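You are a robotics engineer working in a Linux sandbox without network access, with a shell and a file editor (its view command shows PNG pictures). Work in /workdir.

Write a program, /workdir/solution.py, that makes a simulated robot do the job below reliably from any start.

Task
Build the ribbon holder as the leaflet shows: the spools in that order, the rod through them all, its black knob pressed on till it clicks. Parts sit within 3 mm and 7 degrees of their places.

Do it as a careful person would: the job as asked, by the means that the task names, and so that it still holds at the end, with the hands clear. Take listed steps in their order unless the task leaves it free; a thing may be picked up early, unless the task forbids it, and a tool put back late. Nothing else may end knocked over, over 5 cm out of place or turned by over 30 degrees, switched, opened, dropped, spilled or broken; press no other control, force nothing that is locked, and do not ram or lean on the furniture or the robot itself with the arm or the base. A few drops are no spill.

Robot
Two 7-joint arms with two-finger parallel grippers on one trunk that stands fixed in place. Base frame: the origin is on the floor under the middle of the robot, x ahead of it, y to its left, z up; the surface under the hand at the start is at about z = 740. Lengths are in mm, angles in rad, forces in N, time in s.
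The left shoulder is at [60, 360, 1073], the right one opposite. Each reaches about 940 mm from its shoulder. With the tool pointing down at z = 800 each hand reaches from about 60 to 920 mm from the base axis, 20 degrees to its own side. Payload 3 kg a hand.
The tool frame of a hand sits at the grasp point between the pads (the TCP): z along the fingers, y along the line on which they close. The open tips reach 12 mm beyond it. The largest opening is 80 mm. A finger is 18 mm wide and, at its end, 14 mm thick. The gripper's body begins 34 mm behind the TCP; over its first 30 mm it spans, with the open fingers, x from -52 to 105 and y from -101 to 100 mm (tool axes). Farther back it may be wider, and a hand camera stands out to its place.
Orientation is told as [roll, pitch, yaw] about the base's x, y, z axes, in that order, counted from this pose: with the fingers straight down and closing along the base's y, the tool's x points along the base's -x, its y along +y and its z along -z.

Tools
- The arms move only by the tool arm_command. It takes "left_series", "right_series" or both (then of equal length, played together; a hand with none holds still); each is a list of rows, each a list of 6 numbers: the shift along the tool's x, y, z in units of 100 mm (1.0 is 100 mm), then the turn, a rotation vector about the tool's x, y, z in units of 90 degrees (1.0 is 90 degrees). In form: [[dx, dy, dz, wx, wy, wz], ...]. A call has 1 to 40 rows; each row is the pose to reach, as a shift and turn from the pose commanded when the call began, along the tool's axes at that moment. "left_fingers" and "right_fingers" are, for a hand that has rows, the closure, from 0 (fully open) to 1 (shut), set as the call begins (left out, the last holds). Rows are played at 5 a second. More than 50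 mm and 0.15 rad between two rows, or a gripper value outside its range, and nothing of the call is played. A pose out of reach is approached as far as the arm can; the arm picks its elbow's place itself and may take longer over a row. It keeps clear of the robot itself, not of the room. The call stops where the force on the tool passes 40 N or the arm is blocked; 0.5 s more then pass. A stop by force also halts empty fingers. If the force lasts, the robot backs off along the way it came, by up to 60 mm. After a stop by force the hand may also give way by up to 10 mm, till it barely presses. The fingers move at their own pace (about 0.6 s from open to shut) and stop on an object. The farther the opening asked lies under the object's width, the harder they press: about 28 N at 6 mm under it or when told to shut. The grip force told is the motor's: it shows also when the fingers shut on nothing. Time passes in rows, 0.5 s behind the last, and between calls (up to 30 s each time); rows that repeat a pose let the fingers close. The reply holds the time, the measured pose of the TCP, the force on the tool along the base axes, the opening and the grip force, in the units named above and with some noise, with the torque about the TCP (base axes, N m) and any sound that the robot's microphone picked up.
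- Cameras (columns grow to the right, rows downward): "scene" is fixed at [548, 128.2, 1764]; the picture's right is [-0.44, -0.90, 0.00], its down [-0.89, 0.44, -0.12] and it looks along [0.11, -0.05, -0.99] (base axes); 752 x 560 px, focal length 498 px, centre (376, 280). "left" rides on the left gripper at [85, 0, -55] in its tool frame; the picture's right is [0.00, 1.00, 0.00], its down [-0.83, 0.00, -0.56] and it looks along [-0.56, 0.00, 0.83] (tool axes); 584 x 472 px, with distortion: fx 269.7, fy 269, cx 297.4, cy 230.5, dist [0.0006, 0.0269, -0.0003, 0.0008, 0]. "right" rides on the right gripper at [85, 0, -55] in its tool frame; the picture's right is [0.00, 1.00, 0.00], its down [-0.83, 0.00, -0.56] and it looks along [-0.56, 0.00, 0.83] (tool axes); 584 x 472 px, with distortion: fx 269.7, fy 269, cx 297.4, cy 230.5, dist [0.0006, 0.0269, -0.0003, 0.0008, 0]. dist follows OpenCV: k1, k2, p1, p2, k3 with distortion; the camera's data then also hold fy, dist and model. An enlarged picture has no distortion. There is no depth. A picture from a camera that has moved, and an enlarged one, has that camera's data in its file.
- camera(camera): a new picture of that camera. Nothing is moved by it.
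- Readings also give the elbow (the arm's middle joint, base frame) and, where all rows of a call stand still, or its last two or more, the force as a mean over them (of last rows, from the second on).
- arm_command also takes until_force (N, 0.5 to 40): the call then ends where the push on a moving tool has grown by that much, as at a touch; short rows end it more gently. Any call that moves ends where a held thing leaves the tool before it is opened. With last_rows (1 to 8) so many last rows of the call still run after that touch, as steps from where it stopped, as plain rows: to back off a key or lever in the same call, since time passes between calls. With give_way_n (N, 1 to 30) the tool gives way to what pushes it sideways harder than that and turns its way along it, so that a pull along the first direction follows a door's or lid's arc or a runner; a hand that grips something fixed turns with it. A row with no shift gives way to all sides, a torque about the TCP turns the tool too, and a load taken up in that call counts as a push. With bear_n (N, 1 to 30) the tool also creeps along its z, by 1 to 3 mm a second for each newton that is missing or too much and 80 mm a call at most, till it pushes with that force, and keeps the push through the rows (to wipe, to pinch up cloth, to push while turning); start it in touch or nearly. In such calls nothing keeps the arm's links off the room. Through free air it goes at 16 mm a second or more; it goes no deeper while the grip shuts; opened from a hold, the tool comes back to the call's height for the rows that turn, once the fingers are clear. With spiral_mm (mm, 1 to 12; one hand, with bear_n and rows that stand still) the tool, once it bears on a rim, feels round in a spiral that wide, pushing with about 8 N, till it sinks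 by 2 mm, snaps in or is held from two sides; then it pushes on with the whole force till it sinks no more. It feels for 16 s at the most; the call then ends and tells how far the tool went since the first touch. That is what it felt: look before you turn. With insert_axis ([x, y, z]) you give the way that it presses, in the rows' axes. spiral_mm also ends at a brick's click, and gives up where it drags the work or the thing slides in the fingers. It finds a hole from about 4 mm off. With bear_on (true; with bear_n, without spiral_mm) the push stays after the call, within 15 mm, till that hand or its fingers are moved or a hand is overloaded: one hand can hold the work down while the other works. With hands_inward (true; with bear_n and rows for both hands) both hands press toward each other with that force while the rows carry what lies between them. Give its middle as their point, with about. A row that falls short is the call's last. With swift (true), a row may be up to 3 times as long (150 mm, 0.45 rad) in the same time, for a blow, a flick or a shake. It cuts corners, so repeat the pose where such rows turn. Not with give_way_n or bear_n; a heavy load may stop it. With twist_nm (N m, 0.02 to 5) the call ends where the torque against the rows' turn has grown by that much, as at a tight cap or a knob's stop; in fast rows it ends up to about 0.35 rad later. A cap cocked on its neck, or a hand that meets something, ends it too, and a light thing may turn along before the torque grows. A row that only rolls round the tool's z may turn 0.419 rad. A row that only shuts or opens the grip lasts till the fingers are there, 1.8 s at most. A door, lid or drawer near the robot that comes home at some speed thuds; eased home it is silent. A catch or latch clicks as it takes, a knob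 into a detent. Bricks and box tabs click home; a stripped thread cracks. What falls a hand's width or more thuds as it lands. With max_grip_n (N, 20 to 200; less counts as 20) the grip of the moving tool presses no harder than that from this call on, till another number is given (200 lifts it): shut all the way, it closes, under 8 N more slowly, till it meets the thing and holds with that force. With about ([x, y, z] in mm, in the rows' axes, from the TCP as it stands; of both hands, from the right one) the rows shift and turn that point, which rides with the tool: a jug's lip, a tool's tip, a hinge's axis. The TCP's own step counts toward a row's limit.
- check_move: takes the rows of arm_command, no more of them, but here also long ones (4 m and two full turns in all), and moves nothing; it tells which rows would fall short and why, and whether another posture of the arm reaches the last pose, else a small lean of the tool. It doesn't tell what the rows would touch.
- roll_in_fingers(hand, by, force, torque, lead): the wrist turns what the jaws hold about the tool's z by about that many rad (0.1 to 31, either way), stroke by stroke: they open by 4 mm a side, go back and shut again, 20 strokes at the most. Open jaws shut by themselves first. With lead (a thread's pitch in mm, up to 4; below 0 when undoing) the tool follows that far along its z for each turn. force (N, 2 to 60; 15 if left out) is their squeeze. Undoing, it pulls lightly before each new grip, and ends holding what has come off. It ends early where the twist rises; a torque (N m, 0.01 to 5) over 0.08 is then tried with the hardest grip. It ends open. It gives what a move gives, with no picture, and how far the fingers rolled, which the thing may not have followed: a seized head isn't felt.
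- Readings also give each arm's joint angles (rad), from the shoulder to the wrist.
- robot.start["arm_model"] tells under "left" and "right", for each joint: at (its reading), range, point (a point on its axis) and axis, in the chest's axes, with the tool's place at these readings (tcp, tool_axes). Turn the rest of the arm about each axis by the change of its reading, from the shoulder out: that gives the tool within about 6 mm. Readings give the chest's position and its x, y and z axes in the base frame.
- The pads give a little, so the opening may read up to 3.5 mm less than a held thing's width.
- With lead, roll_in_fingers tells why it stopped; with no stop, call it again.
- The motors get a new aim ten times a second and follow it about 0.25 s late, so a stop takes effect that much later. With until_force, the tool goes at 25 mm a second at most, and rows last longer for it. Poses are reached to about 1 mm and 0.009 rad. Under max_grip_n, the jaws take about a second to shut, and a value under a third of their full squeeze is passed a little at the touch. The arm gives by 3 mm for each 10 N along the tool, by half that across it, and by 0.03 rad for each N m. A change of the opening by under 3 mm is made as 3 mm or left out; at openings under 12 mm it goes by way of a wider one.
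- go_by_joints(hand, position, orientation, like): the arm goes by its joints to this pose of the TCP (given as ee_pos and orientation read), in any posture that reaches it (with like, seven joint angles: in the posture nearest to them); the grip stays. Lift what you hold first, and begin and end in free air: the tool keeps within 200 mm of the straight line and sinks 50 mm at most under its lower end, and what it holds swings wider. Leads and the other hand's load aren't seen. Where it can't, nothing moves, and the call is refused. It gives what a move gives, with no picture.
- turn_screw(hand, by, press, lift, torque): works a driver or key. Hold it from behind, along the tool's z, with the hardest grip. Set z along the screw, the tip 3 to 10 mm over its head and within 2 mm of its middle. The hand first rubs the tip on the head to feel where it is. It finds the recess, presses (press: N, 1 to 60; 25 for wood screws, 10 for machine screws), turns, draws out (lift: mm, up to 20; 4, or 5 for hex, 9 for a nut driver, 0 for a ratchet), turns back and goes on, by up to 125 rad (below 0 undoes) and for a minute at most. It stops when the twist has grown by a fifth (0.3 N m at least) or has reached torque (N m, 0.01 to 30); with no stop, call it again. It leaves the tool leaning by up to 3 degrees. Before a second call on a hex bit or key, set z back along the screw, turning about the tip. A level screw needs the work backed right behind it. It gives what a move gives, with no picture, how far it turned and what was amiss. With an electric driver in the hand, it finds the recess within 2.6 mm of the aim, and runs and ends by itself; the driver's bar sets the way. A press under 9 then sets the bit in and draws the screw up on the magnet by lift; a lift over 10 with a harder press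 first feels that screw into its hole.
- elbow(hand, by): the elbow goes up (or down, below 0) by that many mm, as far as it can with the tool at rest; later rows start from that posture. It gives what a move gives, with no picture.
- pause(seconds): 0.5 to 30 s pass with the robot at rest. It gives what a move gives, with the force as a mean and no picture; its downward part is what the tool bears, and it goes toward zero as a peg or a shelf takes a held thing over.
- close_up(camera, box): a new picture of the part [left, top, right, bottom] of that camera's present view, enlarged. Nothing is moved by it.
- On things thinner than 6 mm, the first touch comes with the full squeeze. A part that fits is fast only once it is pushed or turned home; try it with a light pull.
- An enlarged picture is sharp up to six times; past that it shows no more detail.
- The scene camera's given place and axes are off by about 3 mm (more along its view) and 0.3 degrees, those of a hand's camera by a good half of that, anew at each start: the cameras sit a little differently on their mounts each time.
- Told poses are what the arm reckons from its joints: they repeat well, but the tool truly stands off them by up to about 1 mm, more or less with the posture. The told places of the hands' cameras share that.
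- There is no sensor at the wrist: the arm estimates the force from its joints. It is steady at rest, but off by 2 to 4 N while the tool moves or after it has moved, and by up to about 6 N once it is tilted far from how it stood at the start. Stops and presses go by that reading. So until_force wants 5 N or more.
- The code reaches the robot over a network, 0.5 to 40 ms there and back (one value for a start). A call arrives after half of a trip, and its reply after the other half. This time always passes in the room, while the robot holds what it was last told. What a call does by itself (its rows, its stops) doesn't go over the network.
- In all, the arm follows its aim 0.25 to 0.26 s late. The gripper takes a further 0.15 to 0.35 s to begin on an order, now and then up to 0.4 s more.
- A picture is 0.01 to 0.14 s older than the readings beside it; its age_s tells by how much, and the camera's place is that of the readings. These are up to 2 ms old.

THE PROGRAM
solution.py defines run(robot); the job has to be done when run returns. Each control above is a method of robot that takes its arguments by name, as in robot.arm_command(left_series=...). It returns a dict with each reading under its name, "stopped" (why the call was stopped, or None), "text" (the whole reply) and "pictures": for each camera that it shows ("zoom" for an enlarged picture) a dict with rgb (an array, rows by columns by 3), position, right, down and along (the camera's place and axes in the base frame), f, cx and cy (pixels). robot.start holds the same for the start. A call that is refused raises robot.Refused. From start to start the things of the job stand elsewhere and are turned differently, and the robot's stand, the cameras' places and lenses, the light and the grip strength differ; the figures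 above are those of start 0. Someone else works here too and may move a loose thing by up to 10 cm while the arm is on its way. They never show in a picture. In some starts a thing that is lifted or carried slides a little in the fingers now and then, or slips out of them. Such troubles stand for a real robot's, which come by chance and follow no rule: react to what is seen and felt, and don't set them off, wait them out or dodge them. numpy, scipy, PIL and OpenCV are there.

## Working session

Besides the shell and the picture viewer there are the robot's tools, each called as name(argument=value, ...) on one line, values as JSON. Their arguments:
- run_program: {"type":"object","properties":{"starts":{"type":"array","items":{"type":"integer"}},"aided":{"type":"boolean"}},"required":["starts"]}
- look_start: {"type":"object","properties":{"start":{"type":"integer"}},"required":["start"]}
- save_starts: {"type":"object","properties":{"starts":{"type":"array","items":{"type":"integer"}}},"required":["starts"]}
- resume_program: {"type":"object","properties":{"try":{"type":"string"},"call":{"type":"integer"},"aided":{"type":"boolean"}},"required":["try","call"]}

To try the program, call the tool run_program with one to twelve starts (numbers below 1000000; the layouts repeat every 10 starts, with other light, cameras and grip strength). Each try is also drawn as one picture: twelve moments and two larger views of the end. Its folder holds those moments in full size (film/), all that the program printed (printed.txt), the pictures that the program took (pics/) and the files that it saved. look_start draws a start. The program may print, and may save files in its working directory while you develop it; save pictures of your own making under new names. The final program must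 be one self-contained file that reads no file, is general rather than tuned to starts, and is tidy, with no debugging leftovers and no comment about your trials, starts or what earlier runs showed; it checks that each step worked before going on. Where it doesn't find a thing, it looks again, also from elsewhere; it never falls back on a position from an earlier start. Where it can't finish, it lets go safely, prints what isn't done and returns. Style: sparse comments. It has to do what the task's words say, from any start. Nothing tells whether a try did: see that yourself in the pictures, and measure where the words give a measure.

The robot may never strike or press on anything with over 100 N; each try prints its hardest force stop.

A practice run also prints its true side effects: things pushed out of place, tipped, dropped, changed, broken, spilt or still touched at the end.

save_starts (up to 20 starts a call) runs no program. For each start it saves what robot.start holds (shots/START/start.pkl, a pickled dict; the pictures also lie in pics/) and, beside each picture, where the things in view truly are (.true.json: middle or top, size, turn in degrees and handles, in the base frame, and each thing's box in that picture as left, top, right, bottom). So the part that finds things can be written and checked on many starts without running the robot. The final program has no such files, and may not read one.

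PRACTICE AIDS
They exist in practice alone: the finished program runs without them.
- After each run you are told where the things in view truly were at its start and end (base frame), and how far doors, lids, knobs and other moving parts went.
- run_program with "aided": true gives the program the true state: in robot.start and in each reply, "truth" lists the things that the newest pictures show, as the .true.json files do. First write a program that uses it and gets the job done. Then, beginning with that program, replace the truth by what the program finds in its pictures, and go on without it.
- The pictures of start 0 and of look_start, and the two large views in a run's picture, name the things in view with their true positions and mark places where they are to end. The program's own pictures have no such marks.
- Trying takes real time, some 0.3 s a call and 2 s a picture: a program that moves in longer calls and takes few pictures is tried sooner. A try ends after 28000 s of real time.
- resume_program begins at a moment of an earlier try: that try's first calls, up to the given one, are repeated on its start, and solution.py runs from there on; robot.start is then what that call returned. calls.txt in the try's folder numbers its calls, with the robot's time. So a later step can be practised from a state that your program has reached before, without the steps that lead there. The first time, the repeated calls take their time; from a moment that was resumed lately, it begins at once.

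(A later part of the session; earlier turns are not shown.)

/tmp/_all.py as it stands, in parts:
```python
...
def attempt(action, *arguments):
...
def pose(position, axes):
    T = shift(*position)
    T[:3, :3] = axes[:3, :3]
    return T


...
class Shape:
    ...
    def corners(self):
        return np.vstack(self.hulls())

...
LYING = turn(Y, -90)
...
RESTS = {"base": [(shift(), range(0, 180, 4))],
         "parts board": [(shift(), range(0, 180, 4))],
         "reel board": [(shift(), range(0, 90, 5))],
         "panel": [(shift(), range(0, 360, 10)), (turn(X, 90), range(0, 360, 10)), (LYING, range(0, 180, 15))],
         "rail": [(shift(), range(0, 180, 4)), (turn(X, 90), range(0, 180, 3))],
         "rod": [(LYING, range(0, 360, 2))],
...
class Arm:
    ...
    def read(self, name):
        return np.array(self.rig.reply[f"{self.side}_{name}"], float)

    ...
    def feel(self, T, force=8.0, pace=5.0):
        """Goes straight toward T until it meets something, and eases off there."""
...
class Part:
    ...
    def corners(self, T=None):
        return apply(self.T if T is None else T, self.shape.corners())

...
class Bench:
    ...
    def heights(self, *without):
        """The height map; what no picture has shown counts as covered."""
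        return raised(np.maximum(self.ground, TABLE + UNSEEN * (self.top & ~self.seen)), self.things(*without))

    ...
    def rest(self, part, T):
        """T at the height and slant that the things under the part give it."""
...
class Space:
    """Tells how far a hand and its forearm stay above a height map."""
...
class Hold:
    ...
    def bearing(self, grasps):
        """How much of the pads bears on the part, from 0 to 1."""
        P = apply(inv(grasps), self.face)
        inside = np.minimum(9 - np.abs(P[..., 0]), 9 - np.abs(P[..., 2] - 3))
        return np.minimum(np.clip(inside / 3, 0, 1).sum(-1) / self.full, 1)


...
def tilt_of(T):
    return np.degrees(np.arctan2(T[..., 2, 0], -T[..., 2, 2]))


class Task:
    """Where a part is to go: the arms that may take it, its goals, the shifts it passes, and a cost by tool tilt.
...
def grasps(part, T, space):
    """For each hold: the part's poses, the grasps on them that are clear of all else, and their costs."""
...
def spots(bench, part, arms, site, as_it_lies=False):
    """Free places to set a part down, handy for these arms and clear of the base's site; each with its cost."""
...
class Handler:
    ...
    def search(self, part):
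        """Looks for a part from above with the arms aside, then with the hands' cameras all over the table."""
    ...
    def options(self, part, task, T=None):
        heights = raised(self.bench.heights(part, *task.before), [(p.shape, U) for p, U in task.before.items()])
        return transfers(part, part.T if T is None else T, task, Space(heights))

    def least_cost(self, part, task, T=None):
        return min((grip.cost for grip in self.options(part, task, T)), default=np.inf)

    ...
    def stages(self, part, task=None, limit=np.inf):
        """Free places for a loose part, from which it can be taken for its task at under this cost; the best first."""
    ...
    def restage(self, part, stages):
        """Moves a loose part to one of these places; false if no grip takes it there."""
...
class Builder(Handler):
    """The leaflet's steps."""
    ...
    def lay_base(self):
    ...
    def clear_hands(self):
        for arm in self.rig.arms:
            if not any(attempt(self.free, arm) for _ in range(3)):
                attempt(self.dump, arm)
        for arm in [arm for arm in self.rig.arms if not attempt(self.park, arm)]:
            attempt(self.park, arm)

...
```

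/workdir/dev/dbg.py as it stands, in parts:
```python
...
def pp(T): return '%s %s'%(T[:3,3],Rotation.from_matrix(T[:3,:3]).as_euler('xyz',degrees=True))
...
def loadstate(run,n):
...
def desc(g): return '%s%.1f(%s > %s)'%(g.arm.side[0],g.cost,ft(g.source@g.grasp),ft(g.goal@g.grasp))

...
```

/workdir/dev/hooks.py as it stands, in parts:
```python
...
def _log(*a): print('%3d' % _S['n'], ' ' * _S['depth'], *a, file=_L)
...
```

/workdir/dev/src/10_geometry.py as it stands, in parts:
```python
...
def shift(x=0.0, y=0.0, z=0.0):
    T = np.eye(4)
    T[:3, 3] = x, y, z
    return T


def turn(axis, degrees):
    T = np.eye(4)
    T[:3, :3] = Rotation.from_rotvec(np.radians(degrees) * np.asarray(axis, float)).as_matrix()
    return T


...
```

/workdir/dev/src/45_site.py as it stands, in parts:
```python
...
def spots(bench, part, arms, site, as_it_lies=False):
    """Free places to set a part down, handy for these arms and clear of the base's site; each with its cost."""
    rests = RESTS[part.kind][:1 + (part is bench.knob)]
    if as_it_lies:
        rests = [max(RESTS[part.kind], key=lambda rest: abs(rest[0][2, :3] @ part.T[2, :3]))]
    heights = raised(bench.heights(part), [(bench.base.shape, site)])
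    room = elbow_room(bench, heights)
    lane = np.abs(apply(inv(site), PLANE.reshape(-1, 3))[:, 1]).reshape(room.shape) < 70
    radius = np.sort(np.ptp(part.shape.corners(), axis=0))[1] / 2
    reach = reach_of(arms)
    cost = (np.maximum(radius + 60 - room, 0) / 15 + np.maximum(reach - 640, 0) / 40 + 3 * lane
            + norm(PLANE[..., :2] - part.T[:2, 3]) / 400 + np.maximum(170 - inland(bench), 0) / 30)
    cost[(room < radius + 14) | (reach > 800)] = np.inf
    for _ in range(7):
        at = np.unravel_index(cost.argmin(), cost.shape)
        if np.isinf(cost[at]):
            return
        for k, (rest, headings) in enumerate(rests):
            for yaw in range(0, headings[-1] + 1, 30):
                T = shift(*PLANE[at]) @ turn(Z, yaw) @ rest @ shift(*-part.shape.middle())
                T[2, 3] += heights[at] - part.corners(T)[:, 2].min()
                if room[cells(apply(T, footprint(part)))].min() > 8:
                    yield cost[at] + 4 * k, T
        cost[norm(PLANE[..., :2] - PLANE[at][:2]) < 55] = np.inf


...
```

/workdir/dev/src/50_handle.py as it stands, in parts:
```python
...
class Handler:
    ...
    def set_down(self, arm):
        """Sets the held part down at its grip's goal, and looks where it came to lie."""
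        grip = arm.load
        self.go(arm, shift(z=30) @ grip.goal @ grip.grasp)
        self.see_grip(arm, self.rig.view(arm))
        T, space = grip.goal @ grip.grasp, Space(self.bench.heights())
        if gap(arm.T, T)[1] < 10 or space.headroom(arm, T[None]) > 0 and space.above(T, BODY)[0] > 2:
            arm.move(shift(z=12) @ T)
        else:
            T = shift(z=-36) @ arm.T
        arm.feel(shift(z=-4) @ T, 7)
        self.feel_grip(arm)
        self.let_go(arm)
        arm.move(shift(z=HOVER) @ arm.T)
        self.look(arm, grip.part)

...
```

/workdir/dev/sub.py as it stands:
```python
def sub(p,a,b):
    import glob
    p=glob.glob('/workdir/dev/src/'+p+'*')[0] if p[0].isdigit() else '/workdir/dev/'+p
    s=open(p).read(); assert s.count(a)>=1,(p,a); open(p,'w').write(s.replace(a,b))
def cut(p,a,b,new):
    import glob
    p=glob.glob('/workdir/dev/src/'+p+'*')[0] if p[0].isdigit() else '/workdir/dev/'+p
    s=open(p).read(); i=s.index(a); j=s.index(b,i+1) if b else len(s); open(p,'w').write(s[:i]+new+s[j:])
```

```bash
cd /workdir; cat > /tmp/e.py <<'E'
exec(open('dev/sub.py').read())
sub('45','''        rests = [max(RESTS[part.kind], key=lambda rest: abs(rest[0][2, :3] @ part.T[2, :3]))]
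''','''        either_way = [(turn(X, flip) @ rest, headings) for rest, headings in RESTS[part.kind] for flip in (0, 180)]
        rests = [max(either_way, key=lambda rest: rest[0][2, :3] @ part.T[2, :3])]
''')
sub('50','arm.feel(shift(z=-4) @ T, 7)','arm.feel(shift(z=-4) @ T, 7, 3)')
E
python3 /tmp/e.py; cat > /tmp/t1.py <<'E'
exec(open('dev/dbg.py').read())
import warnings; warnings.simplefilter('ignore')
B,b,rig=loadstate('49_261',351)
k=b.knob
for x,y in ((644,179.3),(650.7,180.5)):
    k.T=shift(x,y,750)@turn(X,180)
    pl=sorted(spots(b,k,[rig.left],B.site,True),key=lambda s:s[0])
    print(len(pl))
    for c,T in pl[:8]:
        print(round(c,1),pp(T),B.least_cost(k,Task(rig.arms,[T])), len(list(B.stages(k,B.task(k,b.base.T)))))
k.T=pl[0][1]
task=B.task(k,b.base.T)
st=B.stages(k,task)
print(B.least_cost(k,task),[(round(c,1),round(B.least_cost(k,Task(rig.arms,[T])),1)) for c,T in st])
E
time python3 /tmp/t1.py; grep -n "^LYING\|^def aligned" -A6 dev/src/10_geometry.py | head -30
```

```text
7
5.0 [744. -54. 750.] [180.   0.   0.] 1.5050615560717278 30
6.0 [700. 236. 750.] [180.   0.   0.] 0.7086068373030048 30
6.3 [706. -14. 750.] [180.   0.   0.] 4.932966930445708 30
7.1 [ 712. -100.  750.] [180.   0.   0.] 2.036791025185081 30
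7.4 [616. 224. 750.] [180.   0.   0.] 0.7411836435532058 30
7.5 [756. 236. 750.] [180.   0.   0.] 0.7084631494346361 30
7.8 [610. 168. 750.] [180.   0.   0.] 0.7408596585466771 30
7
5.0 [744. -54. 750.] [180.   0.   0.] 1.6858518703936478 30
5.9 [700. 236. 750.] [180.   0.   0.] 0.9623247964438733 30
6.3 [706. -14. 750.] [180.   0.   0.] 5.1036639746691925 30
7.1 [ 712. -100.  750.] [180.   0.   0.] 3.4023604204943663 30
7.4 [616. 224. 750.] [180.   0.   0.] 0.9628705028108616 30
7.4 [756. 236. 750.] [180.   0.   0.] 0.9626129446461926 30
7.8 [610. 168. 750.] [180.   0.   0.] 0.9623054428024914 30
inf [(np.float64(9.9), inf), (np.float64(11.2), inf), (np.float64(11.6), inf), (np.float64(11.7), inf), (np.float64(13.3), inf), (np.float64(13.5), inf), (np.float64(13.5), inf), (np.float64(13.7), inf), (np.float64(14.0), inf), (np.float64(14.4), inf), (np.float64(14.5), inf), (np.float64(14.6), inf), (np.float64(14.6), inf), (np.float64(14.7), inf), (np.float64(14.8), inf), (np.float64(14.9), inf), (np.float64(15.0), inf), (np.float64(15.0), inf), (np.float64(15.1), inf), (np.float64(15.1), inf), (np.float64(15.2), inf), (np.float64(15.2), inf), (np.float64(15.3), inf), (np.float64(15.3), inf), (np.float64(15.5), inf), (np.float64(15.6), inf), (np.float64(15.6), inf), (np.float64(15.6), inf), (np.float64(15.6), inf), (np.float64(15.8), inf)]
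111:def aligned(T, own, to):
112-    """T turned about its origin the shortest way, so that its direction `own` becomes `to`."""
113-    v = T[:3, :3] @ own
114-    return pose(T[:3, 3], turn(unit(np.cross(v, to)), angle(v, to)) @ T)
115-
116-
117-# ---------------------------------------------------------------- shapes
real	3m2.994s
user	3m1.513s
sys	0m3.297s
```

```bash
cd /workdir; cat > /tmp/t1.py <<'E'
exec(open('dev/dbg.py').read())
import warnings; warnings.simplefilter('ignore')
B,b,rig=loadstate('49_261',351)
k=b.knob
k.T=shift(700,236,750)@turn(X,180)
task=B.task(k,b.base.T)
t=time.time()
for c,T in list(spots(b,k,[rig.left],B.site))[:40]:
    g=B.options(k,Task(rig.arms,[T]))
    print(round(c,1),T[:3,3],T[:3,2],'onward %.1f'%B.least_cost(k,task,T),'first',desc(g[0]) if g else None, round(time.time()-t,1))
E
time python3 /tmp/t1.py; grep -n '"knob"' dev/src/10_geometry.py dev/src/20_vision.py
```

```text
5.1 [744. -54. 750.] [0. 0. 1.] onward 9.4 first None 0.7
9.1 [744. -54. 751.] [-1.  0.  0.] onward 9.7 first None 1.0
9.1 [744. -54. 751.] [-0.87 -0.5   0.  ] onward 10.3 first None 1.3
9.1 [744. -54. 751.] [-0.5  -0.87  0.  ] onward inf first None 1.6
9.1 [744. -54. 751.] [-0. -1.  0.] onward inf first None 1.9
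9.1 [744. -54. 751.] [ 0.5  -0.87  0.  ] onward inf first None 2.2
9.1 [744. -54. 751.] [ 0.87 -0.5   0.  ] onward inf first None 2.5
9.1 [744. -54. 751.] [ 1. -0.  0.] onward inf first None 2.8
9.1 [744. -54. 751.] [0.87 0.5  0.  ] onward inf first None 3.1
9.1 [744. -54. 751.] [0.5  0.87 0.  ] onward inf first None 3.4
9.1 [744. -54. 751.] [0. 1. 0.] onward inf first None 3.7
9.1 [744. -54. 751.] [-0.5   0.87  0.  ] onward inf first None 4.0
9.1 [744. -54. 751.] [-0.87  0.5   0.  ] onward 11.4 first None 4.3
5.8 [700. 236. 750.] [0. 0. 1.] onward 3.4 first None 4.8
9.8 [700. 236. 751.] [-1.  0.  0.] onward 5.1 first None 5.1
9.8 [700. 236. 751.] [-0.87 -0.5   0.  ] onward 5.0 first None 5.4
9.8 [700. 236. 751.] [-0.5  -0.87  0.  ] onward 4.5 first None 5.7
9.8 [700. 236. 751.] [-0. -1.  0.] onward 4.2 first None 6.1
9.8 [700. 236. 751.] [ 0.5  -0.87  0.  ] onward 3.9 first None 6.4
9.8 [700. 236. 751.] [ 0.87 -0.5   0.  ] onward 4.8 first None 6.7
9.8 [700. 236. 751.] [ 1. -0.  0.] onward 4.0 first None 7.0
9.8 [700. 236. 751.] [0.87 0.5  0.  ] onward 3.1 first None 7.2
9.8 [700. 236. 751.] [0.5  0.87 0.  ] onward 2.8 first None 7.5
9.8 [700. 236. 751.] [0. 1. 0.] onward 3.0 first None 7.8
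9.8 [700. 236. 751.] [-0.5   0.87  0.  ] onward 3.5 first None 8.1
9.8 [700. 236. 751.] [-0.87  0.5   0.  ] onward 4.5 first None 8.4
6.4 [706. -14. 750.] [0. 0. 1.] onward 32.0 first None 8.8
10.4 [706. -14. 751.] [-1.  0.  0.] onward inf first None 9.0
10.4 [706. -14. 751.] [-0.87 -0.5   0.  ] onward inf first None 9.3
10.4 [706. -14. 751.] [-0.5  -0.87  0.  ] onward inf first None 9.6
10.4 [706. -14. 751.] [-0. -1.  0.] onward inf first None 9.9
10.4 [706. -14. 751.] [ 0.5  -0.87  0.  ] onward inf first None 10.1
10.4 [706. -14. 751.] [ 0.87 -0.5   0.  ] onward inf first None 10.4
10.4 [706. -14. 751.] [ 1. -0.  0.] onward inf first None 10.7
10.4 [706. -14. 751.] [0.87 0.5  0.  ] onward inf first None 11.0
10.4 [706. -14. 751.] [0.5  0.87 0.  ] onward inf first None 11.3
10.4 [706. -14. 751.] [0. 1. 0.] onward inf first None 11.6
10.4 [706. -14. 751.] [-0.5   0.87  0.  ] onward inf first None 11.9
10.4 [706. -14. 751.] [-0.87  0.5   0.  ] onward inf first None 12.2
7.3 [ 712. -100.  750.] [0. 0. 1.] onward inf first None 12.6
dev/src/10_geometry.py:250:              "knob": Shape("black").drum(11, -10, 10, 0.6, 4.2).ring(0, 11, 2).ring(0, 5.4, -10).ring(0, 4.2, -9),
real	0m13.138s
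user	0m12.572s
sys	0m0.762s
```

```bash
cd /workdir; cat > /tmp/t1.py <<'E'
exec(open('dev/dbg.py').read())
import warnings; warnings.simplefilter('ignore')
B,b,rig=loadstate('49_261',351)
k=b.knob
for xy in ((700,236),(616,224),(746,-236)):
  for flip in (0,180):
    k.T=shift(*xy,750)@turn(X,flip)
    sp=Space(b.heights(k))
    for h,s,f,c in grasps(k,k.T,sp):
        tl=tilt_of(s@f); big=np.abs(tl)>50
        print(xy,flip,len(c),tl.min().round(),tl.max().round(), big.sum(), (s@f)[big][:,2,3].min().round(1) if big.any() else None, h.bearing(f[big]).max() if big.any() else None)
    out=[]
    for yaw in range(0,360,60):
        T=shift(*xy,751)@turn(Z,yaw)@LYING
        g=B.options(k,Task(rig.arms,[T]))
        out.append(desc(g[0]) if g else None)
    print(out)
E
time python3 /tmp/t1.py
```

```text
(700, 236) 0 1075 -36.0 56.0 64 757.3 0.8586514282411459
(700, 236) 0 1075 -36.0 56.0 64 757.3 0.8493077137289042
(700, 236) 0 1075 -36.0 56.0 64 757.8 0.8090181858788406
[None, None, None, None, None, None]
(700, 236) 180 1076 -36.0 56.0 64 757.3 1.0
(700, 236) 180 1075 -36.0 56.0 64 757.3 1.0
(700, 236) 180 1020 -36.0 56.0 48 757.3 1.0
[None, None, None, None, None, None]
(616, 224) 0 1108 -36.0 56.0 80 757.3 0.8586514282411577
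(616, 224) 0 1108 -36.0 56.0 80 757.3 0.8493077137289013
(616, 224) 0 1108 -36.0 56.0 80 757.8 0.8090181858788379
[None, None, None, None, None, None]
(616, 224) 180 1109 -36.0 56.0 80 757.3 1.0
(616, 224) 180 1108 -36.0 56.0 80 757.3 1.0
(616, 224) 180 1057 -36.0 56.0 60 757.3 1.0
[None, None, None, None, None, None]
(746, -236) 0 726 -36.0 56.0 37 757.3 0.8586514282411459
(746, -236) 0 726 -36.0 56.0 37 757.3 0.8493077137288982
(746, -236) 0 726 -36.0 56.0 37 757.8 0.8090181858788347
[None, None, None, None, None, None]
(746, -236) 180 735 -36.0 56.0 38 757.3 1.0
(746, -236) 180 722 -36.0 56.0 32 757.3 1.0
(746, -236) 180 691 -36.0 56.0 23 757.3 1.0
[None, None, None, None, None, None]
real	0m8.598s
user	0m8.041s
sys	0m0.730s
```

```bash
cd /workdir; grep -l "slipped" runs/04[3-9]*/log.txt | while read f; do if grep -q "knob slipped" $f; then echo == $f; grep -n "knob" $f | grep -A14 "knob slipped" | cut -c1-170; fi; done
```

```text
== runs/047_start239/log.txt
49: 94     TROUBLE in see_grip the knob slipped out of the fingers
54:100  search knob
55:102   find knob [697.5 208.2 751. ] [-1. -0. -0.]
177:340  == press_knob  wall 837
178:340   restage knob 30
179:347    look knob 0.77 [700.  203.9 751. ] moved [ 2.5 -4.3 -0. ] [-0.   0.  88.4]
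180:352    look knob 0.83 [699.8 203.7 751. ] moved [-0.2 -0.2 -0. ] [ 0.  -0.  -0.1]
181:352    TROUBLE in pick there is no way to take the knob
182:352   restage knob 30
183:352   drag knob
187:364    look knob 0.94 [711. 208. 751.] moved [-11.9  -5.3   0. ] [-0.   0.   1.2]
188:364   restage knob 30
189:369    look knob 0.86 [711.  207.8 751. ] moved [ 0.  -0.1 -0. ] [-0.  -0.  -0.3]
191:373    picked knob left c1.2 [711.  205.  754.6] y-89.9 t10.1 -> [701.4 240.4 754.6] y60.0 t10.1 w20.9
194:382    look knob 0.96 [699.6 237.2 751. ] moved [-0.6 -0.3  0.8] [-0.1 -0.  -1.4]
== runs/047_start242/log.txt
211:401   TROUBLE the knob slipped out of the fingers
214:407  search knob
215:409   find knob [602.3 202.5 751. ] [-0.9 -0.5  0. ]
216:410  == press_knob  wall 1065
217:415   look knob 0.96 [605.1 203.9 751. ] moved [ 2.7  1.4 -0. ] [-0.   0.  -0.2]
219:419   picked knob left c2.8 [600.1 200.9 757.3] y-148.7 t42.2 -> [641.5  22.9 783.4] y110.1 t42.2 w21.1
== runs/048_start248/log.txt
211:385   TROUBLE the knob slipped out of the fingers
213:390  search knob
214:392   find knob [ 691.2 -200.2  751. ] [ 0.2 -1.   0. ]
215:393  == press_knob  wall 1055
216:393   restage knob 30
217:398    look knob 0.92 [ 692.  -201.6  751. ] moved [ 0.7 -1.4 -0. ] [ 0.  0. 93.]
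218:403    look knob 0.96 [ 691.4 -200.8  751. ] moved [-0.6  0.8 -0. ] [ 0.  -0.  -0.5]
220:407    picked knob right c2.2 [ 697.1 -199.7  759.2] y11.2 t22.2 -> [742.2 -10.  759.2] y180.0 t22.2 w21.0
223:417    look knob 0.90 [748.4 -11.2 751. ] moved [ 0.3 -0.8  1. ] [ 0.1 -0.   0.8]
224:426   look knob 0.86 [748.4 -11.  751. ] moved [0.  0.2 0. ] [-0.  -0.  -1.1]
226:430   picked knob left c5.3 [742.5 -11.  756.3] y179.5 t30.2 -> [630.2  51.4 782.7] y89.5 t30.2 w20.7
== runs/048_start251/log.txt
174:331   TROUBLE the knob slipped out of the fingers
177:337  search knob
178:338   find knob False False
179:338   find knob False False
180:341   find knob False False
181:341   find knob False False
182:344   find knob False False
183:344   find knob False False
184:351   find knob False False
185:353   find knob False False
186:358   find knob False False
187:358   find knob False False
188:363   find knob False False
189:363   find knob False False
190:368   find knob False False
== runs/049_start259/log.txt
166:315   TROUBLE the knob slipped out of the fingers
168:320  search knob
169:322   find knob [612.7  80.2 750. ] [0. 0. 1.]
170:323  == press_knob  wall 1095
171:328   look knob 0.90 [614.1  81.5 750. ] moved [ 1.4  1.3 -0. ] [ 0. -0.  0.]
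173:332   picked knob left c3.1 [614.1  82.5 755.9] y-90.1 t-27.9 -> [629.3 -11.7 777.3] y90.9 t62.1 w21.3
== runs/049_start261/log.txt
177:342   TROUBLE the knob slipped out of the fingers
180:348  search knob
181:350   find knob [646.5 179.3 751. ] [-0.8  0.6 -0. ]
182:351  == press_knob  wall 1267
183:351   restage knob 30
184:356    look knob 0.93 [644.  179.3 750. ] moved [-2.6  0.  -1. ] [-103.8   38.3 -103.8]
185:356    TROUBLE in pick there is no way to take the knob
186:356   restage knob 30
187:356   bring_out knob 
188:356    restage knob 6
189:356    drag knob
195:370     look knob 0.86 [649.5 190.2 750. ] moved [  5.5 -14.1  -0. ] [-0. -0. -0.]
196:370   restage knob 30
197:370   bring_out knob 
198:370    restage knob 7
```

```bash
cd /workdir; cat > /tmp/t1.py <<'E'
exec(open('dev/dbg.py').read())
import warnings; warnings.simplefilter('ignore')
B,b,rig=loadstate('49_261',351)
k=b.knob
for xy in ((700,236),(616,224),(746,-236),(744,-54)):
  for up in (1.5,3,5):
    k.T=shift(*xy,750)@turn(X,180)
    out=[]
    for yaw in range(0,360,60):
        T=shift(*xy,751+up)@turn(Z,yaw)@LYING
        g=B.options(k,Task(rig.arms,[T]))
        out.append(desc(g[0]) if g else None)
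    print(xy,up,out)
E
time python3 /tmp/t1.py; cat dev/hooks.py; cat dev/build.sh; ls dev
```

```text
(700, 236) 1.5 [None, None, None, None, None, None]
(700, 236) 3 ['l7.8(702,239,761 y60 t56 > 711,236,758 y-180 t-34)', 'l5.5(702,239,761 y60 t56 > 705,246,758 y-120 t-34)', 'l5.7(702,239,761 y60 t56 > 694,246,758 y-60 t-34)', 'l6.4(702,239,761 y60 t56 > 688,235,758 y0 t-34)', 'l9.1(702,239,761 y60 t56 > 694,225,758 y59 t-34)', None]
(700, 236) 5 ['l7.0(702,239,761 y60 t56 > 711,236,760 y-180 t-34)', 'l4.7(702,239,761 y60 t56 > 705,246,760 y-120 t-34)', 'l4.9(702,239,761 y60 t56 > 694,246,760 y-60 t-34)', 'l5.6(702,239,761 y60 t56 > 688,235,760 y0 t-34)', 'l8.5(702,239,761 y60 t56 > 694,225,760 y59 t-34)', None]
(616, 224) 1.5 [None, None, None, None, None, None]
(616, 224) 3 ['l5.4(616,219,761 y-89 t55 > 627,224,758 y-180 t-34)', 'l5.3(616,219,761 y-89 t55 > 621,234,758 y-120 t-34)', 'l5.8(616,219,761 y-89 t55 > 610,234,758 y-60 t-34)', 'r6.5(611,225,761 y165 t56 > 604,224,758 y0 t-34)', 'l6.5(619,226,761 y30 t56 > 610,213,758 y59 t-34)', None]
(616, 224) 5 ['l4.6(616,219,761 y-89 t55 > 627,224,760 y-180 t-34)', 'l4.5(616,219,761 y-89 t55 > 621,234,760 y-120 t-34)', 'l4.9(616,219,761 y-89 t55 > 610,234,760 y-60 t-34)', 'r5.7(612,224,762 y0 t-36 > 603,224,759 y-180 t54)', 'l5.6(616,227,762 y-89 t-36 > 609,212,759 y-120 t54)', None]
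(746, -236) 1.5 [None, None, None, None, None, None]
(746, -236) 3 [None, None, None, None, None, None]
(746, -236) 5 [None, None, None, None, None, None]
(744, -54) 1.5 [None, None, None, None, None, None]
(744, -54) 3 [None, None, None, None, None, None]
(744, -54) 5 [None, None, None, None, None, None]


# ================= dev hooks
import pickle as _pk, time as _tm, traceback as _tb, io as _io
np.set_printoptions(precision=1, suppress=True, linewidth=200)
_L = open('log.txt', 'w', buffering=1); _S = {'n': 0, 'k': 0, 'depth': 0, 'b': None, 't0': _tm.time()}
def _log(*a): print('%3d' % _S['n'], ' ' * _S['depth'], *a, file=_L)
def _pp(T): return '%s y%.1f t%.1f' % (T[:3, 3], wrap(heading(T[:3, 1]) - 90), tilt_of(T))
def _d(a, b):
    return '%s %s' % (a[:3, 3] - b[:3, 3], np.degrees(rotvec(a @ inv(b))))
_call = Rig.call
LIMIT = 2700
def _c(self, name, **a):
    if _tm.time() - _S['t0'] > LIMIT: raise KeyboardInterrupt
    r = _call(self, name, **a); _S['n'] += 1
    if r.get('stopped'): 'as was asked' in r['stopped'] or _log('STOP', r['stopped'][:90])
    for l in r['text'].split('\n'):
        if 'heard' in l: _log('SOUND', l)
    if name == 'go_by_joints': _log('SWING')
    return r
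Rig.call = _c
def _r(self, path):
    try: reply = self.rig.robot.check_move(**{f"{self.side}_series": self.rows(path)}); _S['n'] += 1
    except self.rig.robot.Refused as e: _log('check refused', str(e)[:80]); return False
    ok = not any("fall short" in key for key in reply)
    if not ok: _log('noreach', self.side, len(path), (reply['text'] + '(').split('(')[1][:40])
    return ok
Arm.reaches = _r
_fit = fit
def fit(pieces, prior, view, spread, others=(), *a, **k):
    T, share = _fit(pieces, prior, view, spread, others, *a, **k)
    _S['last'] = (pieces, T, share, view, others, prior); _S['fits'] = _S.get('fits', [])[-15:] + [_S['last']]
    return T, share
def _shot(tag):
    pieces, T, share, view, others, prior = _S['last']
    if _S.get('view') is not view:
        _S['view'] = view; _S['im'] = (255 * (view.rgb[..., ::-1] / 255) ** .7).astype(np.uint8).copy()
    im = _S['im']
    for j, (shape, m) in enumerate(pieces):
        P, N, o = shape.contour(apply(inv(T @ m), view.eye)); P = apply(T @ m, P)
        if len(P):
            k = view.sees(P, list(others) + [(s, T @ mm) for i, (s, mm) in enumerate(pieces) if i != j])
            for uv, oo in zip(view.project(P[k]), o[k]):
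                cv2.circle(im, (int(uv[0] * 16), int(uv[1] * 16)), 16, (255, 0, 255) if oo else (255, 255, 0), -1, cv2.LINE_AA, 4)
    cv2.imwrite('f%03d.jpg' % _S['n'], im)
    _log(tag, '%.2f' % share, T[:3, 3], 'moved', _d(T, prior))
def _best(tag, T):
    fs = [f for f in _S['fits'] if f[3] is _S['last'][3] and f[0][0][0] is _S['last'][0][0][0]]
    k = min(range(len(fs)), key=lambda k: gap(fs[k][1], T)[0] + gap(fs[k][1], T)[1])
    _S['last'] = fs[k][:5] + (fs[0][5],); _shot(tag + ('#%d' % k if k else ''))
def _wrap(cls, name, before=None, after=None):
    f = getattr(cls, name)
    def g(self, *a, **k):
        if before: before(self, *a, **k)
        _S['depth'] += bool(before)
        try: r = f(self, *a, **k)
        except Trouble as e:
            if not getattr(e, 'told', 0): _log('TROUBLE in', name, e); e.told = 1
            raise
        finally: _S['depth'] -= bool(before)
        if after: after(self, r, *a, **k)
        return r
    setattr(cls, name, g)
def _nm(a): return ' '.join(getattr(x, 'name', None) or getattr(x, 'side', '') for x in a)
def _state(self, tag):
    b = self.bench
    st = dict(parts=[(p.T, p.built, p.place) for p in b.boards + b.parts], top=b.top, clutter=b.clutter, ground=b.ground, site=self.site, cradles=b.cradles, seen=b.seen,
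              arms=[(a.mount, a.white) for a in self.rig.arms], scene=(self.rig.scene_T, self.rig.scene_white),
              start={k: v for k, v in _S['start'].items() if k != 'truth'})
    import gzip
    if not any(a.load for a in self.rig.arms):
        with gzip.open('st%03d.pkl' % _S['n'], 'wb', compresslevel=1) as f: _pk.dump(st, f)
for _n in ('lay_base', 'lower', 'thread_rod', 'press_knob', 'push_knob_home', 'clear_hands'):
    if hasattr(Builder, _n):
        _wrap(Builder, _n, lambda s, *a, _n=_n, **k: (_log('==', _n, _nm(a), 'wall %d' % (_tm.time() - _S['t0'])), _state(s, _n)))
for _n in ('drag', 'bring_out', 'search', 'put_away', 'dump', 'shove_aside'):
    _wrap(Handler, _n, lambda s, *a, _n=_n, **k: _log(_n, _nm(a)))
_wrap(Builder, 'gather', lambda s: _log('gather'))
_wrap(Arm, 'touch', None, lambda s, r, *a: a[2] and _log('touch', s.side, '%.1f' % r))
_wrap(Handler, 'pick', None, lambda s, arm, p, t: _log('picked', p.name, arm.side, 'c%.1f' % arm.load.cost, _pp(arm.load.source @ arm.load.grasp), '->', _pp(arm.load.goal @ arm.load.grasp), 'w%.1f' % arm.opening))
def _ex(s, r, p, view):
    _S['last'] = (alone(p.shape), r[0], r[1], view, s.things(p), p.T); _shot('look ' + p.kind)
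_wrap(Bench, 'examine', None, _ex)
_wrap(Arm, 'bear', None, lambda s, r, path, *a, **k: k or _log('stroke', _pp(path[0]), _pp(path[-1]), 'end', _d(s.T, path[-1])))
_wrap(Rig, 'squeeze', None, lambda s, r, f: _log('squeeze', f, s.left.T[:3, 3], s.right.T[:3, 3], s.left.read('wrist_force'), s.right.read('wrist_force')))
def attempt(action, *arguments):
    try: action(*arguments)
    except Trouble as why:
        if not getattr(why, 'told', 0): _log('TROUBLE', why)
        return False
    except Exception:
        _log('CRASH', _tb.format_exc()[-600:]); print('CRASH'); return False
    return True
_wrap(Handler, 'see_grip', None, lambda s, r, arm, v: _best('grip', arm.T @ inv(arm.load.grasp)))
_wrap(Builder, 'see_base', None, lambda s, r, *a, **k: (_best('base', s.bench.base.T) if r else _log('HIDDEN'), _S['pts'] < 130 and _log('points', _S['pts'])))
_wrap(Builder, 'seated', None, lambda s, r, p, *a: _shot('check %s %s' % (p.kind, r)))
_wrap(Bench, 'find', None, lambda s, r, p, *a, **k: _log('find', p.name, r and p.T[:3, 3], r and p.T[:3, 2 if p.shape.drums else 0]))
_wrap(Arm, 'feel', None, lambda s, r, T, *a: _log('feel', s.side, 'hit' if r['stopped'] else 'free', 'short', s.T[:3, 3] - T[:3, 3], 'F', np.array(r[s.side + '_wrist_force'])))
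_wrap(Arm, 'worm', lambda s, *a: _S.update(w=s.T), lambda s, r, *a: _log('worm', _d(s.T, _S['w']), 'F', s.read('wrist_force')))
_wrap(Builder, 'prepare', None, lambda s, r: _log('mounts', [_d(a.mount, MOUNT) for a in s.rig.arms]))
_wrap(Builder, 'holder_follows', None, lambda s, r, *a: _log('follows', r))
_wrap(Arm, 'raise_elbow', lambda s: s.read('elbow')[2] < s.shoulder[2] + 290 and _log('elbow', s.side))
RESUME = None
_run = run
def run(robot):
    _S['start'] = dict(robot.start)
    if RESUME:
        import gzip, base64
        st = _pk.loads(gzip.decompress(base64.b64decode(RESUME[0]))); _S['start'] = st['start']; _S['n'] = RESUME[1]
        init = Rig.__init__
        def ini(self, robot):
            class R: start = st['start']
            init(self, R); self.robot = robot; self.reply.update(robot.start)
        Rig.__init__ = ini
        def prep(self):
            b = self.bench
            for p, (T, built, place) in zip(b.boards + b.parts, st['parts']): p.T, p.built, p.place = T, built, place
            b.top, b.clutter, b.ground, self.site = st['top'], st['clutter'], st['ground'], st['site']
            b.cradles, b.seen = st.get('cradles'), st.get('seen', st['top'].copy())
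            for a, (m, w) in zip(self.rig.arms, st['arms']): a.mount, a.white = m, w
            self.rig.scene_T, self.rig.scene_white = st['scene']
            self.knob_fast = b.knob.built
            b.base.built = b.base.built or RESUME[1] > 30 and self.site is not None and gap(self.site, b.base.T)[0] < 8
        Builder.prepare = prep
    try: _run(robot)
    except KeyboardInterrupt: print('DEV STOP')
    except Exception:
        _log(_tb.format_exc()[-500:]); print(_tb.format_exc()[-200:])
    _log('END wall %d' % (_tm.time() - _S['t0']))
_P = open('postures.txt', 'w', buffering=1)
def _rec(self, r, name, **a):
    if name in ('arm_command', 'go_by_joints'):
        for arm in self.arms:
            if arm.side + '_series' in a or a.get('hand') == arm.side:
                print(_S['n'], arm.outward, *np.round(np.r_[arm.T[:3].ravel(), arm.joints, arm.read('elbow')], 4).tolist(), file=_P)
_wrap(Rig, 'call', None, _rec)
_eo = edges_of
def edges_of(view, pieces, T, span, others):
    r = _eo(view, pieces, T, span, others)
    if span == 1.0: _S['pts'] = len(r[0])
    return r
_wrap(Handler, 'restage', lambda s, p, st: st and _log('restage', p.name, len(st)))
#!/bin/bash
# build.sh [final | extra.py]
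cd /workdir
if [ "$1" = final ]; then cat dev/src/*.py > solution.py; else cat dev/src/*.py dev/hooks.py $1 > solution.py; fi
python3 -m py_compile solution.py && wc -l solution.py
build.sh
dbg.py
exp_lib.py
hooks.py
lg.sh
lint.py
mont.py
only_rod.py
rect.py
resid.py
resume.sh
setup.py
spy.py
src
src_bak_045
src_bak_1623
src_bak_2200
sub.py
real	0m15.261s
user	0m14.035s
sys	0m1.376s
```

```bash
cd /workdir; cat > /tmp/e.py <<'E'
exec(open('dev/sub.py').read())
sub('45','''        rests = [max(either_way, key=lambda rest: rest[0][2, :3] @ part.T[2, :3])]
''','''        rests = [max(either_way, key=lambda rest: rest[0][2, :3] @ part.T[2, :3])]
    elif part is bench.knob and part.T[2, 2] < -0.9:
        # with its hole up it has to be laid over; from this slant it settles on its side
        rests = [(LYING @ turn(Y, -20), range(0, 360, 30))]
''')
E
python3 /tmp/e.py; grep -n "^LYING" dev/src/*.py; cat > /tmp/t1.py <<'E'
exec(open('dev/dbg.py').read())
import warnings; warnings.simplefilter('ignore')
B,b,rig=loadstate('49_261',351)
k=b.knob
task=B.task(k,b.base.T)
for xy in ((700,236),(746,-236),(744,-54),(644,179.3),(650.7,180.5),(850,-100)):
    t=time.time()
    k.T=shift(*xy,750)@turn(X,180)
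    st=B.stages(k,task)
    out=[]
    for c,T in st[:6]:
        g=B.options(k,Task(rig.arms,[T]))
        out.append((round(float(c),1),desc(g[0]) if g else None))
    print(xy,len(st),st[0][1][:3,2],st[0][1][:3,3],out,round(time.time()-t))
E
time python3 /tmp/t1.py; cat dev/setup.py | head -60
```

```text
dev/src/25_search.py:8:LYING = turn(Y, -90)
(700, 236) 30 [ 0.47  0.81 -0.34] [700.   236.   752.56] [(11.2, 'l2.4(702,239,756 y60 t48 > 697,231,758 y59 t-22)'), (11.5, 'l3.1(699,238,756 y-75 t-32 > 700,230,757 y-90 t38)'), (12.0, 'l3.1(699,238,756 y-75 t-32 > 702,231,757 y-59 t38)'), (12.8, 'l2.1(699,238,756 y-75 t-28 > 611,221,757 y-150 t42)'), (12.8, 'l2.7(702,238,756 y45 t44 > 611,224,758 y0 t-26)'), (12.9, 'l3.4(702,239,756 y60 t48 > 704,233,758 y150 t-22)')] 14
(746, -236) 30 [ 0.47  0.81 -0.34] [700.   236.   752.56] [(12.4, 'r12.0(743,-233,763 y135 t40 > 694,226,760 y59 t-30)'), (12.6, None), (13.2, None), (13.7, 'r2.4(746,-237,756 y-59 t40 > 611,221,756 y30 t-30)'), (13.8, 'r2.0(746,-237,756 y-59 t40 > 610,224,756 y0 t-29)'), (13.9, 'r3.0(746,-237,756 y-59 t40 > 613,219,756 y59 t-29)')] 11
(744, -54) 30 [ 0.47  0.81 -0.34] [700.   236.   752.56] [(11.9, 'r8.5(744,-55,762 y120 t-36 > 694,225,758 y-120 t34)'), (12.2, 'l10.7(744,-50,763 y75 t44 > 700,225,760 y90 t-26)'), (12.7, 'l12.9(744,-50,763 y75 t44 > 705,226,760 y120 t-26)'), (13.3, 'r4.1(745,-57,756 y-59 t40 > 611,221,758 y30 t-30)'), (13.4, 'r3.5(745,-56,756 y120 t-31 > 610,223,757 y-180 t38)'), (13.5, 'r4.7(745,-57,756 y-59 t44 > 613,219,758 y59 t-25)')] 11
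(644, 179.3) 30 [ 0.47  0.81 -0.34] [700.   236.   752.56] [(11.4, 'l4.7(639,178,762 y-164 t51 > 695,227,760 y59 t-18)'), (11.7, 'l4.6(642,179,762 y-15 t-31 > 699,224,758 y-90 t38)'), (12.2, 'l4.5(642,179,762 y-15 t-31 > 705,226,758 y-59 t38)'), (12.7, 'r3.1(639,179,756 y-180 t48 > 611,221,758 y30 t-22)'), (12.8, 'r2.6(641,179,756 y0 t-28 > 610,224,757 y-180 t42)'), (12.8, 'r3.0(639,179,756 y-180 t48 > 613,219,758 y59 t-22)')] 11
(650.7, 180.5) 30 [ 0.47  0.81 -0.34] [700.   236.   752.56] [(11.4, 'l5.2(646,180,758 y-180 t48 > 696,230,759 y59 t-22)'), (11.6, 'l5.5(649,180,762 y0 t-31 > 700,224,758 y-90 t38)'), (12.2, 'l5.3(649,180,762 y0 t-31 > 705,226,758 y-59 t38)'), (12.7, 'r3.6(646,180,758 y-180 t48 > 610,220,759 y30 t-22)'), (12.8, 'r3.3(649,180,762 y0 t-31 > 604,224,758 y-180 t38)'), (12.8, 'r3.5(646,180,758 y-180 t48 > 612,218,759 y59 t-22)')] 11
(850, -100) 30 [ 0.47  0.81 -0.34] [700.   236.   752.56] [(12.1, 'r7.9(849,-101,762 y60 t-36 > 694,225,758 y-120 t34)'), (12.4, None), (12.9, None), (13.5, 'r2.5(848,-101,756 y30 t-23 > 611,221,756 y-150 t46)'), (13.6, 'r1.6(848,-101,756 y30 t-23 > 610,223,756 y-180 t46)'), (13.7, None)] 11

def _setup(robot):
    import gzip, base64
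    st = _pk.loads(gzip.decompress(base64.b64decode(RESUME[0])))
    class R: start = st['start']
    rig = Rig(R); rig.robot = robot; rig.reply.update(robot.start); b = Bench(rig); B = Builder(rig, b)
    for p, (T, built, place) in zip(b.boards + b.parts, st['parts']): p.T, p.built, p.place = T, built, place
    b.top, b.clutter, b.ground, B.site = st['top'], st['clutter'], st['ground'], st['site']
    b.cradles, b.seen = st.get('cradles'), st.get('seen', st['top'].copy())
    for a, (m, w) in zip(rig.arms, st['arms']): a.mount, a.white = m, w
    rig.scene_T, rig.scene_white = st['scene']; _S['start'] = st['start']; _S['n'] = RESUME[1]
    return B, b, rig
real	1m9.637s
user	1m8.372s
sys	0m1.744s
```

```bash
cd /workdir; cat > dev/flip_test.py <<'E'

def _asm(self):
    b = self.bench; k = b.knob
    self.lay_base()
    def to(rest):
        st = []
        for c, T in spots(b, k, self.rig.arms, self.site, True):
            for yaw in range(0, 360, 60):
                U = pose(T[:3, 3], turn(Z, yaw) @ rest); U[2, 3] += k.corners(T)[:, 2].min() - k.corners(U)[:, 2].min()
                st.append((c, U))
        _log('TO', self.restage(k, sorted(st, key=lambda s: s[0])[:30]), k.T[:3, 2])
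    for _ in range(5):
        if k.T is None: self.search(k)
        if k.T[2, 2] < -0.9: break
        if not attempt(to, turn(Y, -70) if k.T[2, 2] > 0.9 else turn(Y, -162)): self.clear_hands(); attempt(self.audit)
    _log('HOLE UP?', k.T[:3, 2])
    for _ in range(3):
        if attempt(self.fetch, k, self.task(k, b.base.T)): _log('FETCHED'); break
        self.clear_hands(); attempt(self.audit)
Builder.assemble = _asm
E
dev/build.sh dev/flip_test.py
```

```text
2458 solution.py
```

run_program(starts=[261,263,265,266])

```text
start 261: the program ran to its end; ended at 1235 s after 295 calls; force stops 0; side effects: none; picture: runs/050_start261/film.png
truly, at the start (base frame, mm): ribbon holder base middle [796.0, -159.0, 751.0], turned -102.0 degrees; satin ribbon spool middle [795.0, 48.0, 771.0], turned 38.0 degrees; satin ribbon spool middle [705.0, 131.0, 771.0], turned 38.0 degrees; satin ribbon spool middle [795.0, 158.0, 771.0], turned 38.0 degrees; satin ribbon spool middle [705.0, 75.0, 771.0], turned 38.0 degrees; satin ribbon spool middle [795.0, 103.0, 771.0], turned 38.0 degrees; end panel middle [935.0, -267.0, 746.0], turned -121.0 degrees; end panel middle [637.0, -177.0, 746.0], turned 7.0 degrees; spool rod middle [730.0, -497.0, 764.0], turned -91.0 degrees; top rail middle [704.0, -383.0, 754.0], turned -151.0 degrees; rod knob middle [633.0, -278.0, 750.0], turned -91.0 degrees; reel board middle [750.0, 103.0, 747.0], turned -90.0 degrees; holder parts board middle [730.0, -421.0, 752.0], turned -91.0 degrees
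truly, at the end (base frame, mm): ribbon holder base middle [630.0, -110.0, 751.0], turned -90.0 degrees; satin ribbon spool middle [795.0, 48.0, 771.0], turned 38.0 degrees; satin ribbon spool middle [705.0, 131.0, 771.0], turned 38.0 degrees; satin ribbon spool middle [795.0, 158.0, 771.0], turned 38.0 degrees; satin ribbon spool middle [705.0, 75.0, 771.0], turned 38.0 degrees; satin ribbon spool middle [795.0, 103.0, 771.0], turned 38.0 degrees; end panel middle [935.0, -267.0, 746.0], turned -121.0 degrees; end panel middle [719.0, -82.0, 746.0], turned 90.0 degrees; spool rod middle [730.0, -497.0, 764.0], turned -91.0 degrees; top rail middle [704.0, -383.0, 754.0], turned -151.0 degrees; rod knob middle [741.0, -242.0, 750.0], turned -132.0 degrees; holder parts board middle [730.0, -421.0, 752.0], turned -91.0 degrees; reel board middle [750.0, 103.0, 747.0], turned -90.0 degrees; leaflet middle [1106.0, -151.0, 873.0], turned -87.0 degrees; yellow t-shirt middle [772.0, -673.0, 762.0], its own corners (two of the hem, then the upper outer ends) [[721.0, -680.0, 745.0], [740.0, -671.0, 742.0], [810.0, -730.0, 741.0], [688.0, -595.0, 741.0]], the middle of its top edge [820.0, -629.0, 742.0], 22% lying open
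DEV STOP

start 263: the program ran to its end; ended at 204 s after 113 calls; force stops 0; side effects: none; picture: runs/050_start263/film.png
truly, at the start (base frame, mm): ribbon holder base middle [824.0, 80.0, 751.0], turned 47.0 degrees; satin ribbon spool middle [795.0, 248.0, 771.0], turned 38.0 degrees; satin ribbon spool middle [705.0, 331.0, 771.0], turned 38.0 degrees; satin ribbon spool middle [795.0, 358.0, 771.0], turned 38.0 degrees; satin ribbon spool middle [705.0, 275.0, 771.0], turned 38.0 degrees; satin ribbon spool middle [795.0, 303.0, 771.0], turned 38.0 degrees; end panel middle [628.0, 137.0, 746.0], turned 2.0 degrees; end panel middle [632.0, -3.0, 746.0], turned -91.0 degrees; spool rod middle [784.0, -278.0, 764.0], turned -80.0 degrees; top rail middle [745.0, -214.0, 754.0], turned 10.0 degrees; rod knob middle [645.0, -290.0, 758.0], turned 105.0 degrees; reel board middle [750.0, 303.0, 747.0], turned -90.0 degrees; holder parts board middle [770.0, -204.0, 752.0], turned -80.0 degrees
truly, at the end (base frame, mm): ribbon holder base middle [663.0, 80.0, 751.0], turned -80.0 degrees; satin ribbon spool middle [795.0, 248.0, 771.0], turned 38.0 degrees; satin ribbon spool middle [705.0, 331.0, 771.0], turned 38.0 degrees; satin ribbon spool middle [795.0, 358.0, 771.0], turned 38.0 degrees; satin ribbon spool middle [705.0, 275.0, 771.0], turned 38.0 degrees; satin ribbon spool middle [795.0, 303.0, 771.0], turned 38.0 degrees; end panel middle [753.0, 156.0, 746.0], turned -90.0 degrees; end panel middle [615.0, -74.0, 746.0], turned -180.0 degrees; spool rod middle [784.0, -278.0, 764.0], turned -80.0 degrees; top rail middle [745.0, -214.0, 754.0], turned 10.0 degrees; rod knob middle [799.0, 57.0, 750.0], turned 132.0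 degrees
Not in place: first panel, second panel, red spool, yellow spool, green spool, blue spool, pink spool, rod, knob, top rail

start 265: the program ran to its end; ended at 181 s after 103 calls; force stops 0; side effects: none; picture: runs/050_start265/film.png
truly, at the start (base frame, mm): ribbon holder base middle [783.0, -45.0, 751.0], turned 48.0 degrees; satin ribbon spool middle [795.0, 148.0, 771.0], turned 38.0 degrees; satin ribbon spool middle [705.0, 231.0, 771.0], turned 38.0 degrees; satin ribbon spool middle [795.0, 258.0, 771.0], turned 38.0 degrees; satin ribbon spool middle [705.0, 175.0, 771.0], turned 38.0 degrees; satin ribbon spool middle [795.0, 203.0, 771.0], turned 38.0 degrees; end panel middle [608.0, -25.0, 746.0], turned 131.0 degrees; end panel middle [757.0, -229.0, 754.0], turned -14.0 degrees; spool rod middle [769.0, -379.0, 764.0], turned -90.0 degrees; top rail middle [741.0, -309.0, 754.0], turned 0.0 degrees; rod knob middle [645.0, -196.0, 758.0], turned 44.0 degrees; reel board middle [750.0, 203.0, 747.0], turned -90.0 degrees; holder parts board middle [768.0, -304.0, 752.0], turned -90.0 degrees
truly, at the end (base frame, mm): ribbon holder base middle [633.0, -19.0, 751.0], turned -90.0 degrees; satin ribbon spool middle [795.0, 148.0, 771.0], turned 38.0 degrees; satin ribbon spool middle [705.0, 231.0, 771.0], turned 38.0 degrees; satin ribbon spool middle [795.0, 258.0, 771.0], turned 38.0 degrees; satin ribbon spool middle [705.0, 175.0, 771.0], turned 38.0 degrees; satin ribbon spool middle [795.0, 203.0, 771.0], turned 38.0 degrees; end panel middle [732.0, 56.0, 746.0], turned 90.0 degrees; end panel middle [757.0, -229.0, 754.0], turned -14.0 degrees; spool rod middle [769.0, -379.0, 764.0], turned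 -90.0 degrees; top rail middle [741.0, -309.0, 754.0], turned 0.0 degrees; rod knob middle [750.0, -73.0, 751.0], turned 150.0 degrees
Not in place: first panel, second panel, red spool, yellow spool, green spool, blue spool, pink spool, rod, knob, top rail

start 266: the program ran to its end; ended at 193 s after 118 calls; force stops 0; side effects: none; picture: runs/050_start266/film.png
truly, at the start (base frame, mm): ribbon holder base middle [817.0, -93.0, 751.0], turned -19.0 degrees; satin ribbon spool middle [795.0, 98.0, 771.0], turned 38.0 degrees; satin ribbon spool middle [705.0, 181.0, 771.0], turned 38.0 degrees; satin ribbon spool middle [795.0, 208.0, 771.0], turned 38.0 degrees; satin ribbon spool middle [705.0, 125.0, 771.0], turned 38.0 degrees; satin ribbon spool middle [795.0, 153.0, 771.0], turned 38.0 degrees; end panel middle [586.0, -13.0, 746.0], turned -89.0 degrees; end panel middle [597.0, -155.0, 746.0], turned -103.0 degrees; spool rod middle [773.0, -451.0, 764.0], turned -94.0 degrees; top rail middle [751.0, -379.0, 754.0], turned -4.0 degrees; rod knob middle [662.0, -203.0, 750.0], turned -44.0 degrees; reel board middle [750.0, 153.0, 747.0], turned -90.0 degrees
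truly, at the end (base frame, mm): ribbon holder base middle [698.0, -71.0, 751.0], turned -70.0 degrees; satin ribbon spool middle [795.0, 98.0, 771.0], turned 38.0 degrees; satin ribbon spool middle [705.0, 181.0, 771.0], turned 38.0 degrees; satin ribbon spool middle [795.0, 208.0, 771.0], turned 38.0 degrees; satin ribbon spool middle [705.0, 125.0, 771.0], turned 38.0 degrees; satin ribbon spool middle [795.0, 153.0, 771.0], turned 38.0 degrees; end panel middle [586.0, -13.0, 746.0], turned -89.0 degrees; end panel middle [597.0, -155.0, 746.0], turned -103.0 degrees; spool rod middle [773.0, -451.0, 764.0], turned -94.0 degrees; top rail middle [751.0, -379.0, 754.0], turned -4.0 degrees; rod knob middle [648.0, 290.0, 751.0], turned 151.0 degrees
Not in place: first panel, second panel, red spool, yellow spool, green spool, blue spool, pink spool, rod, knob, top rail
```

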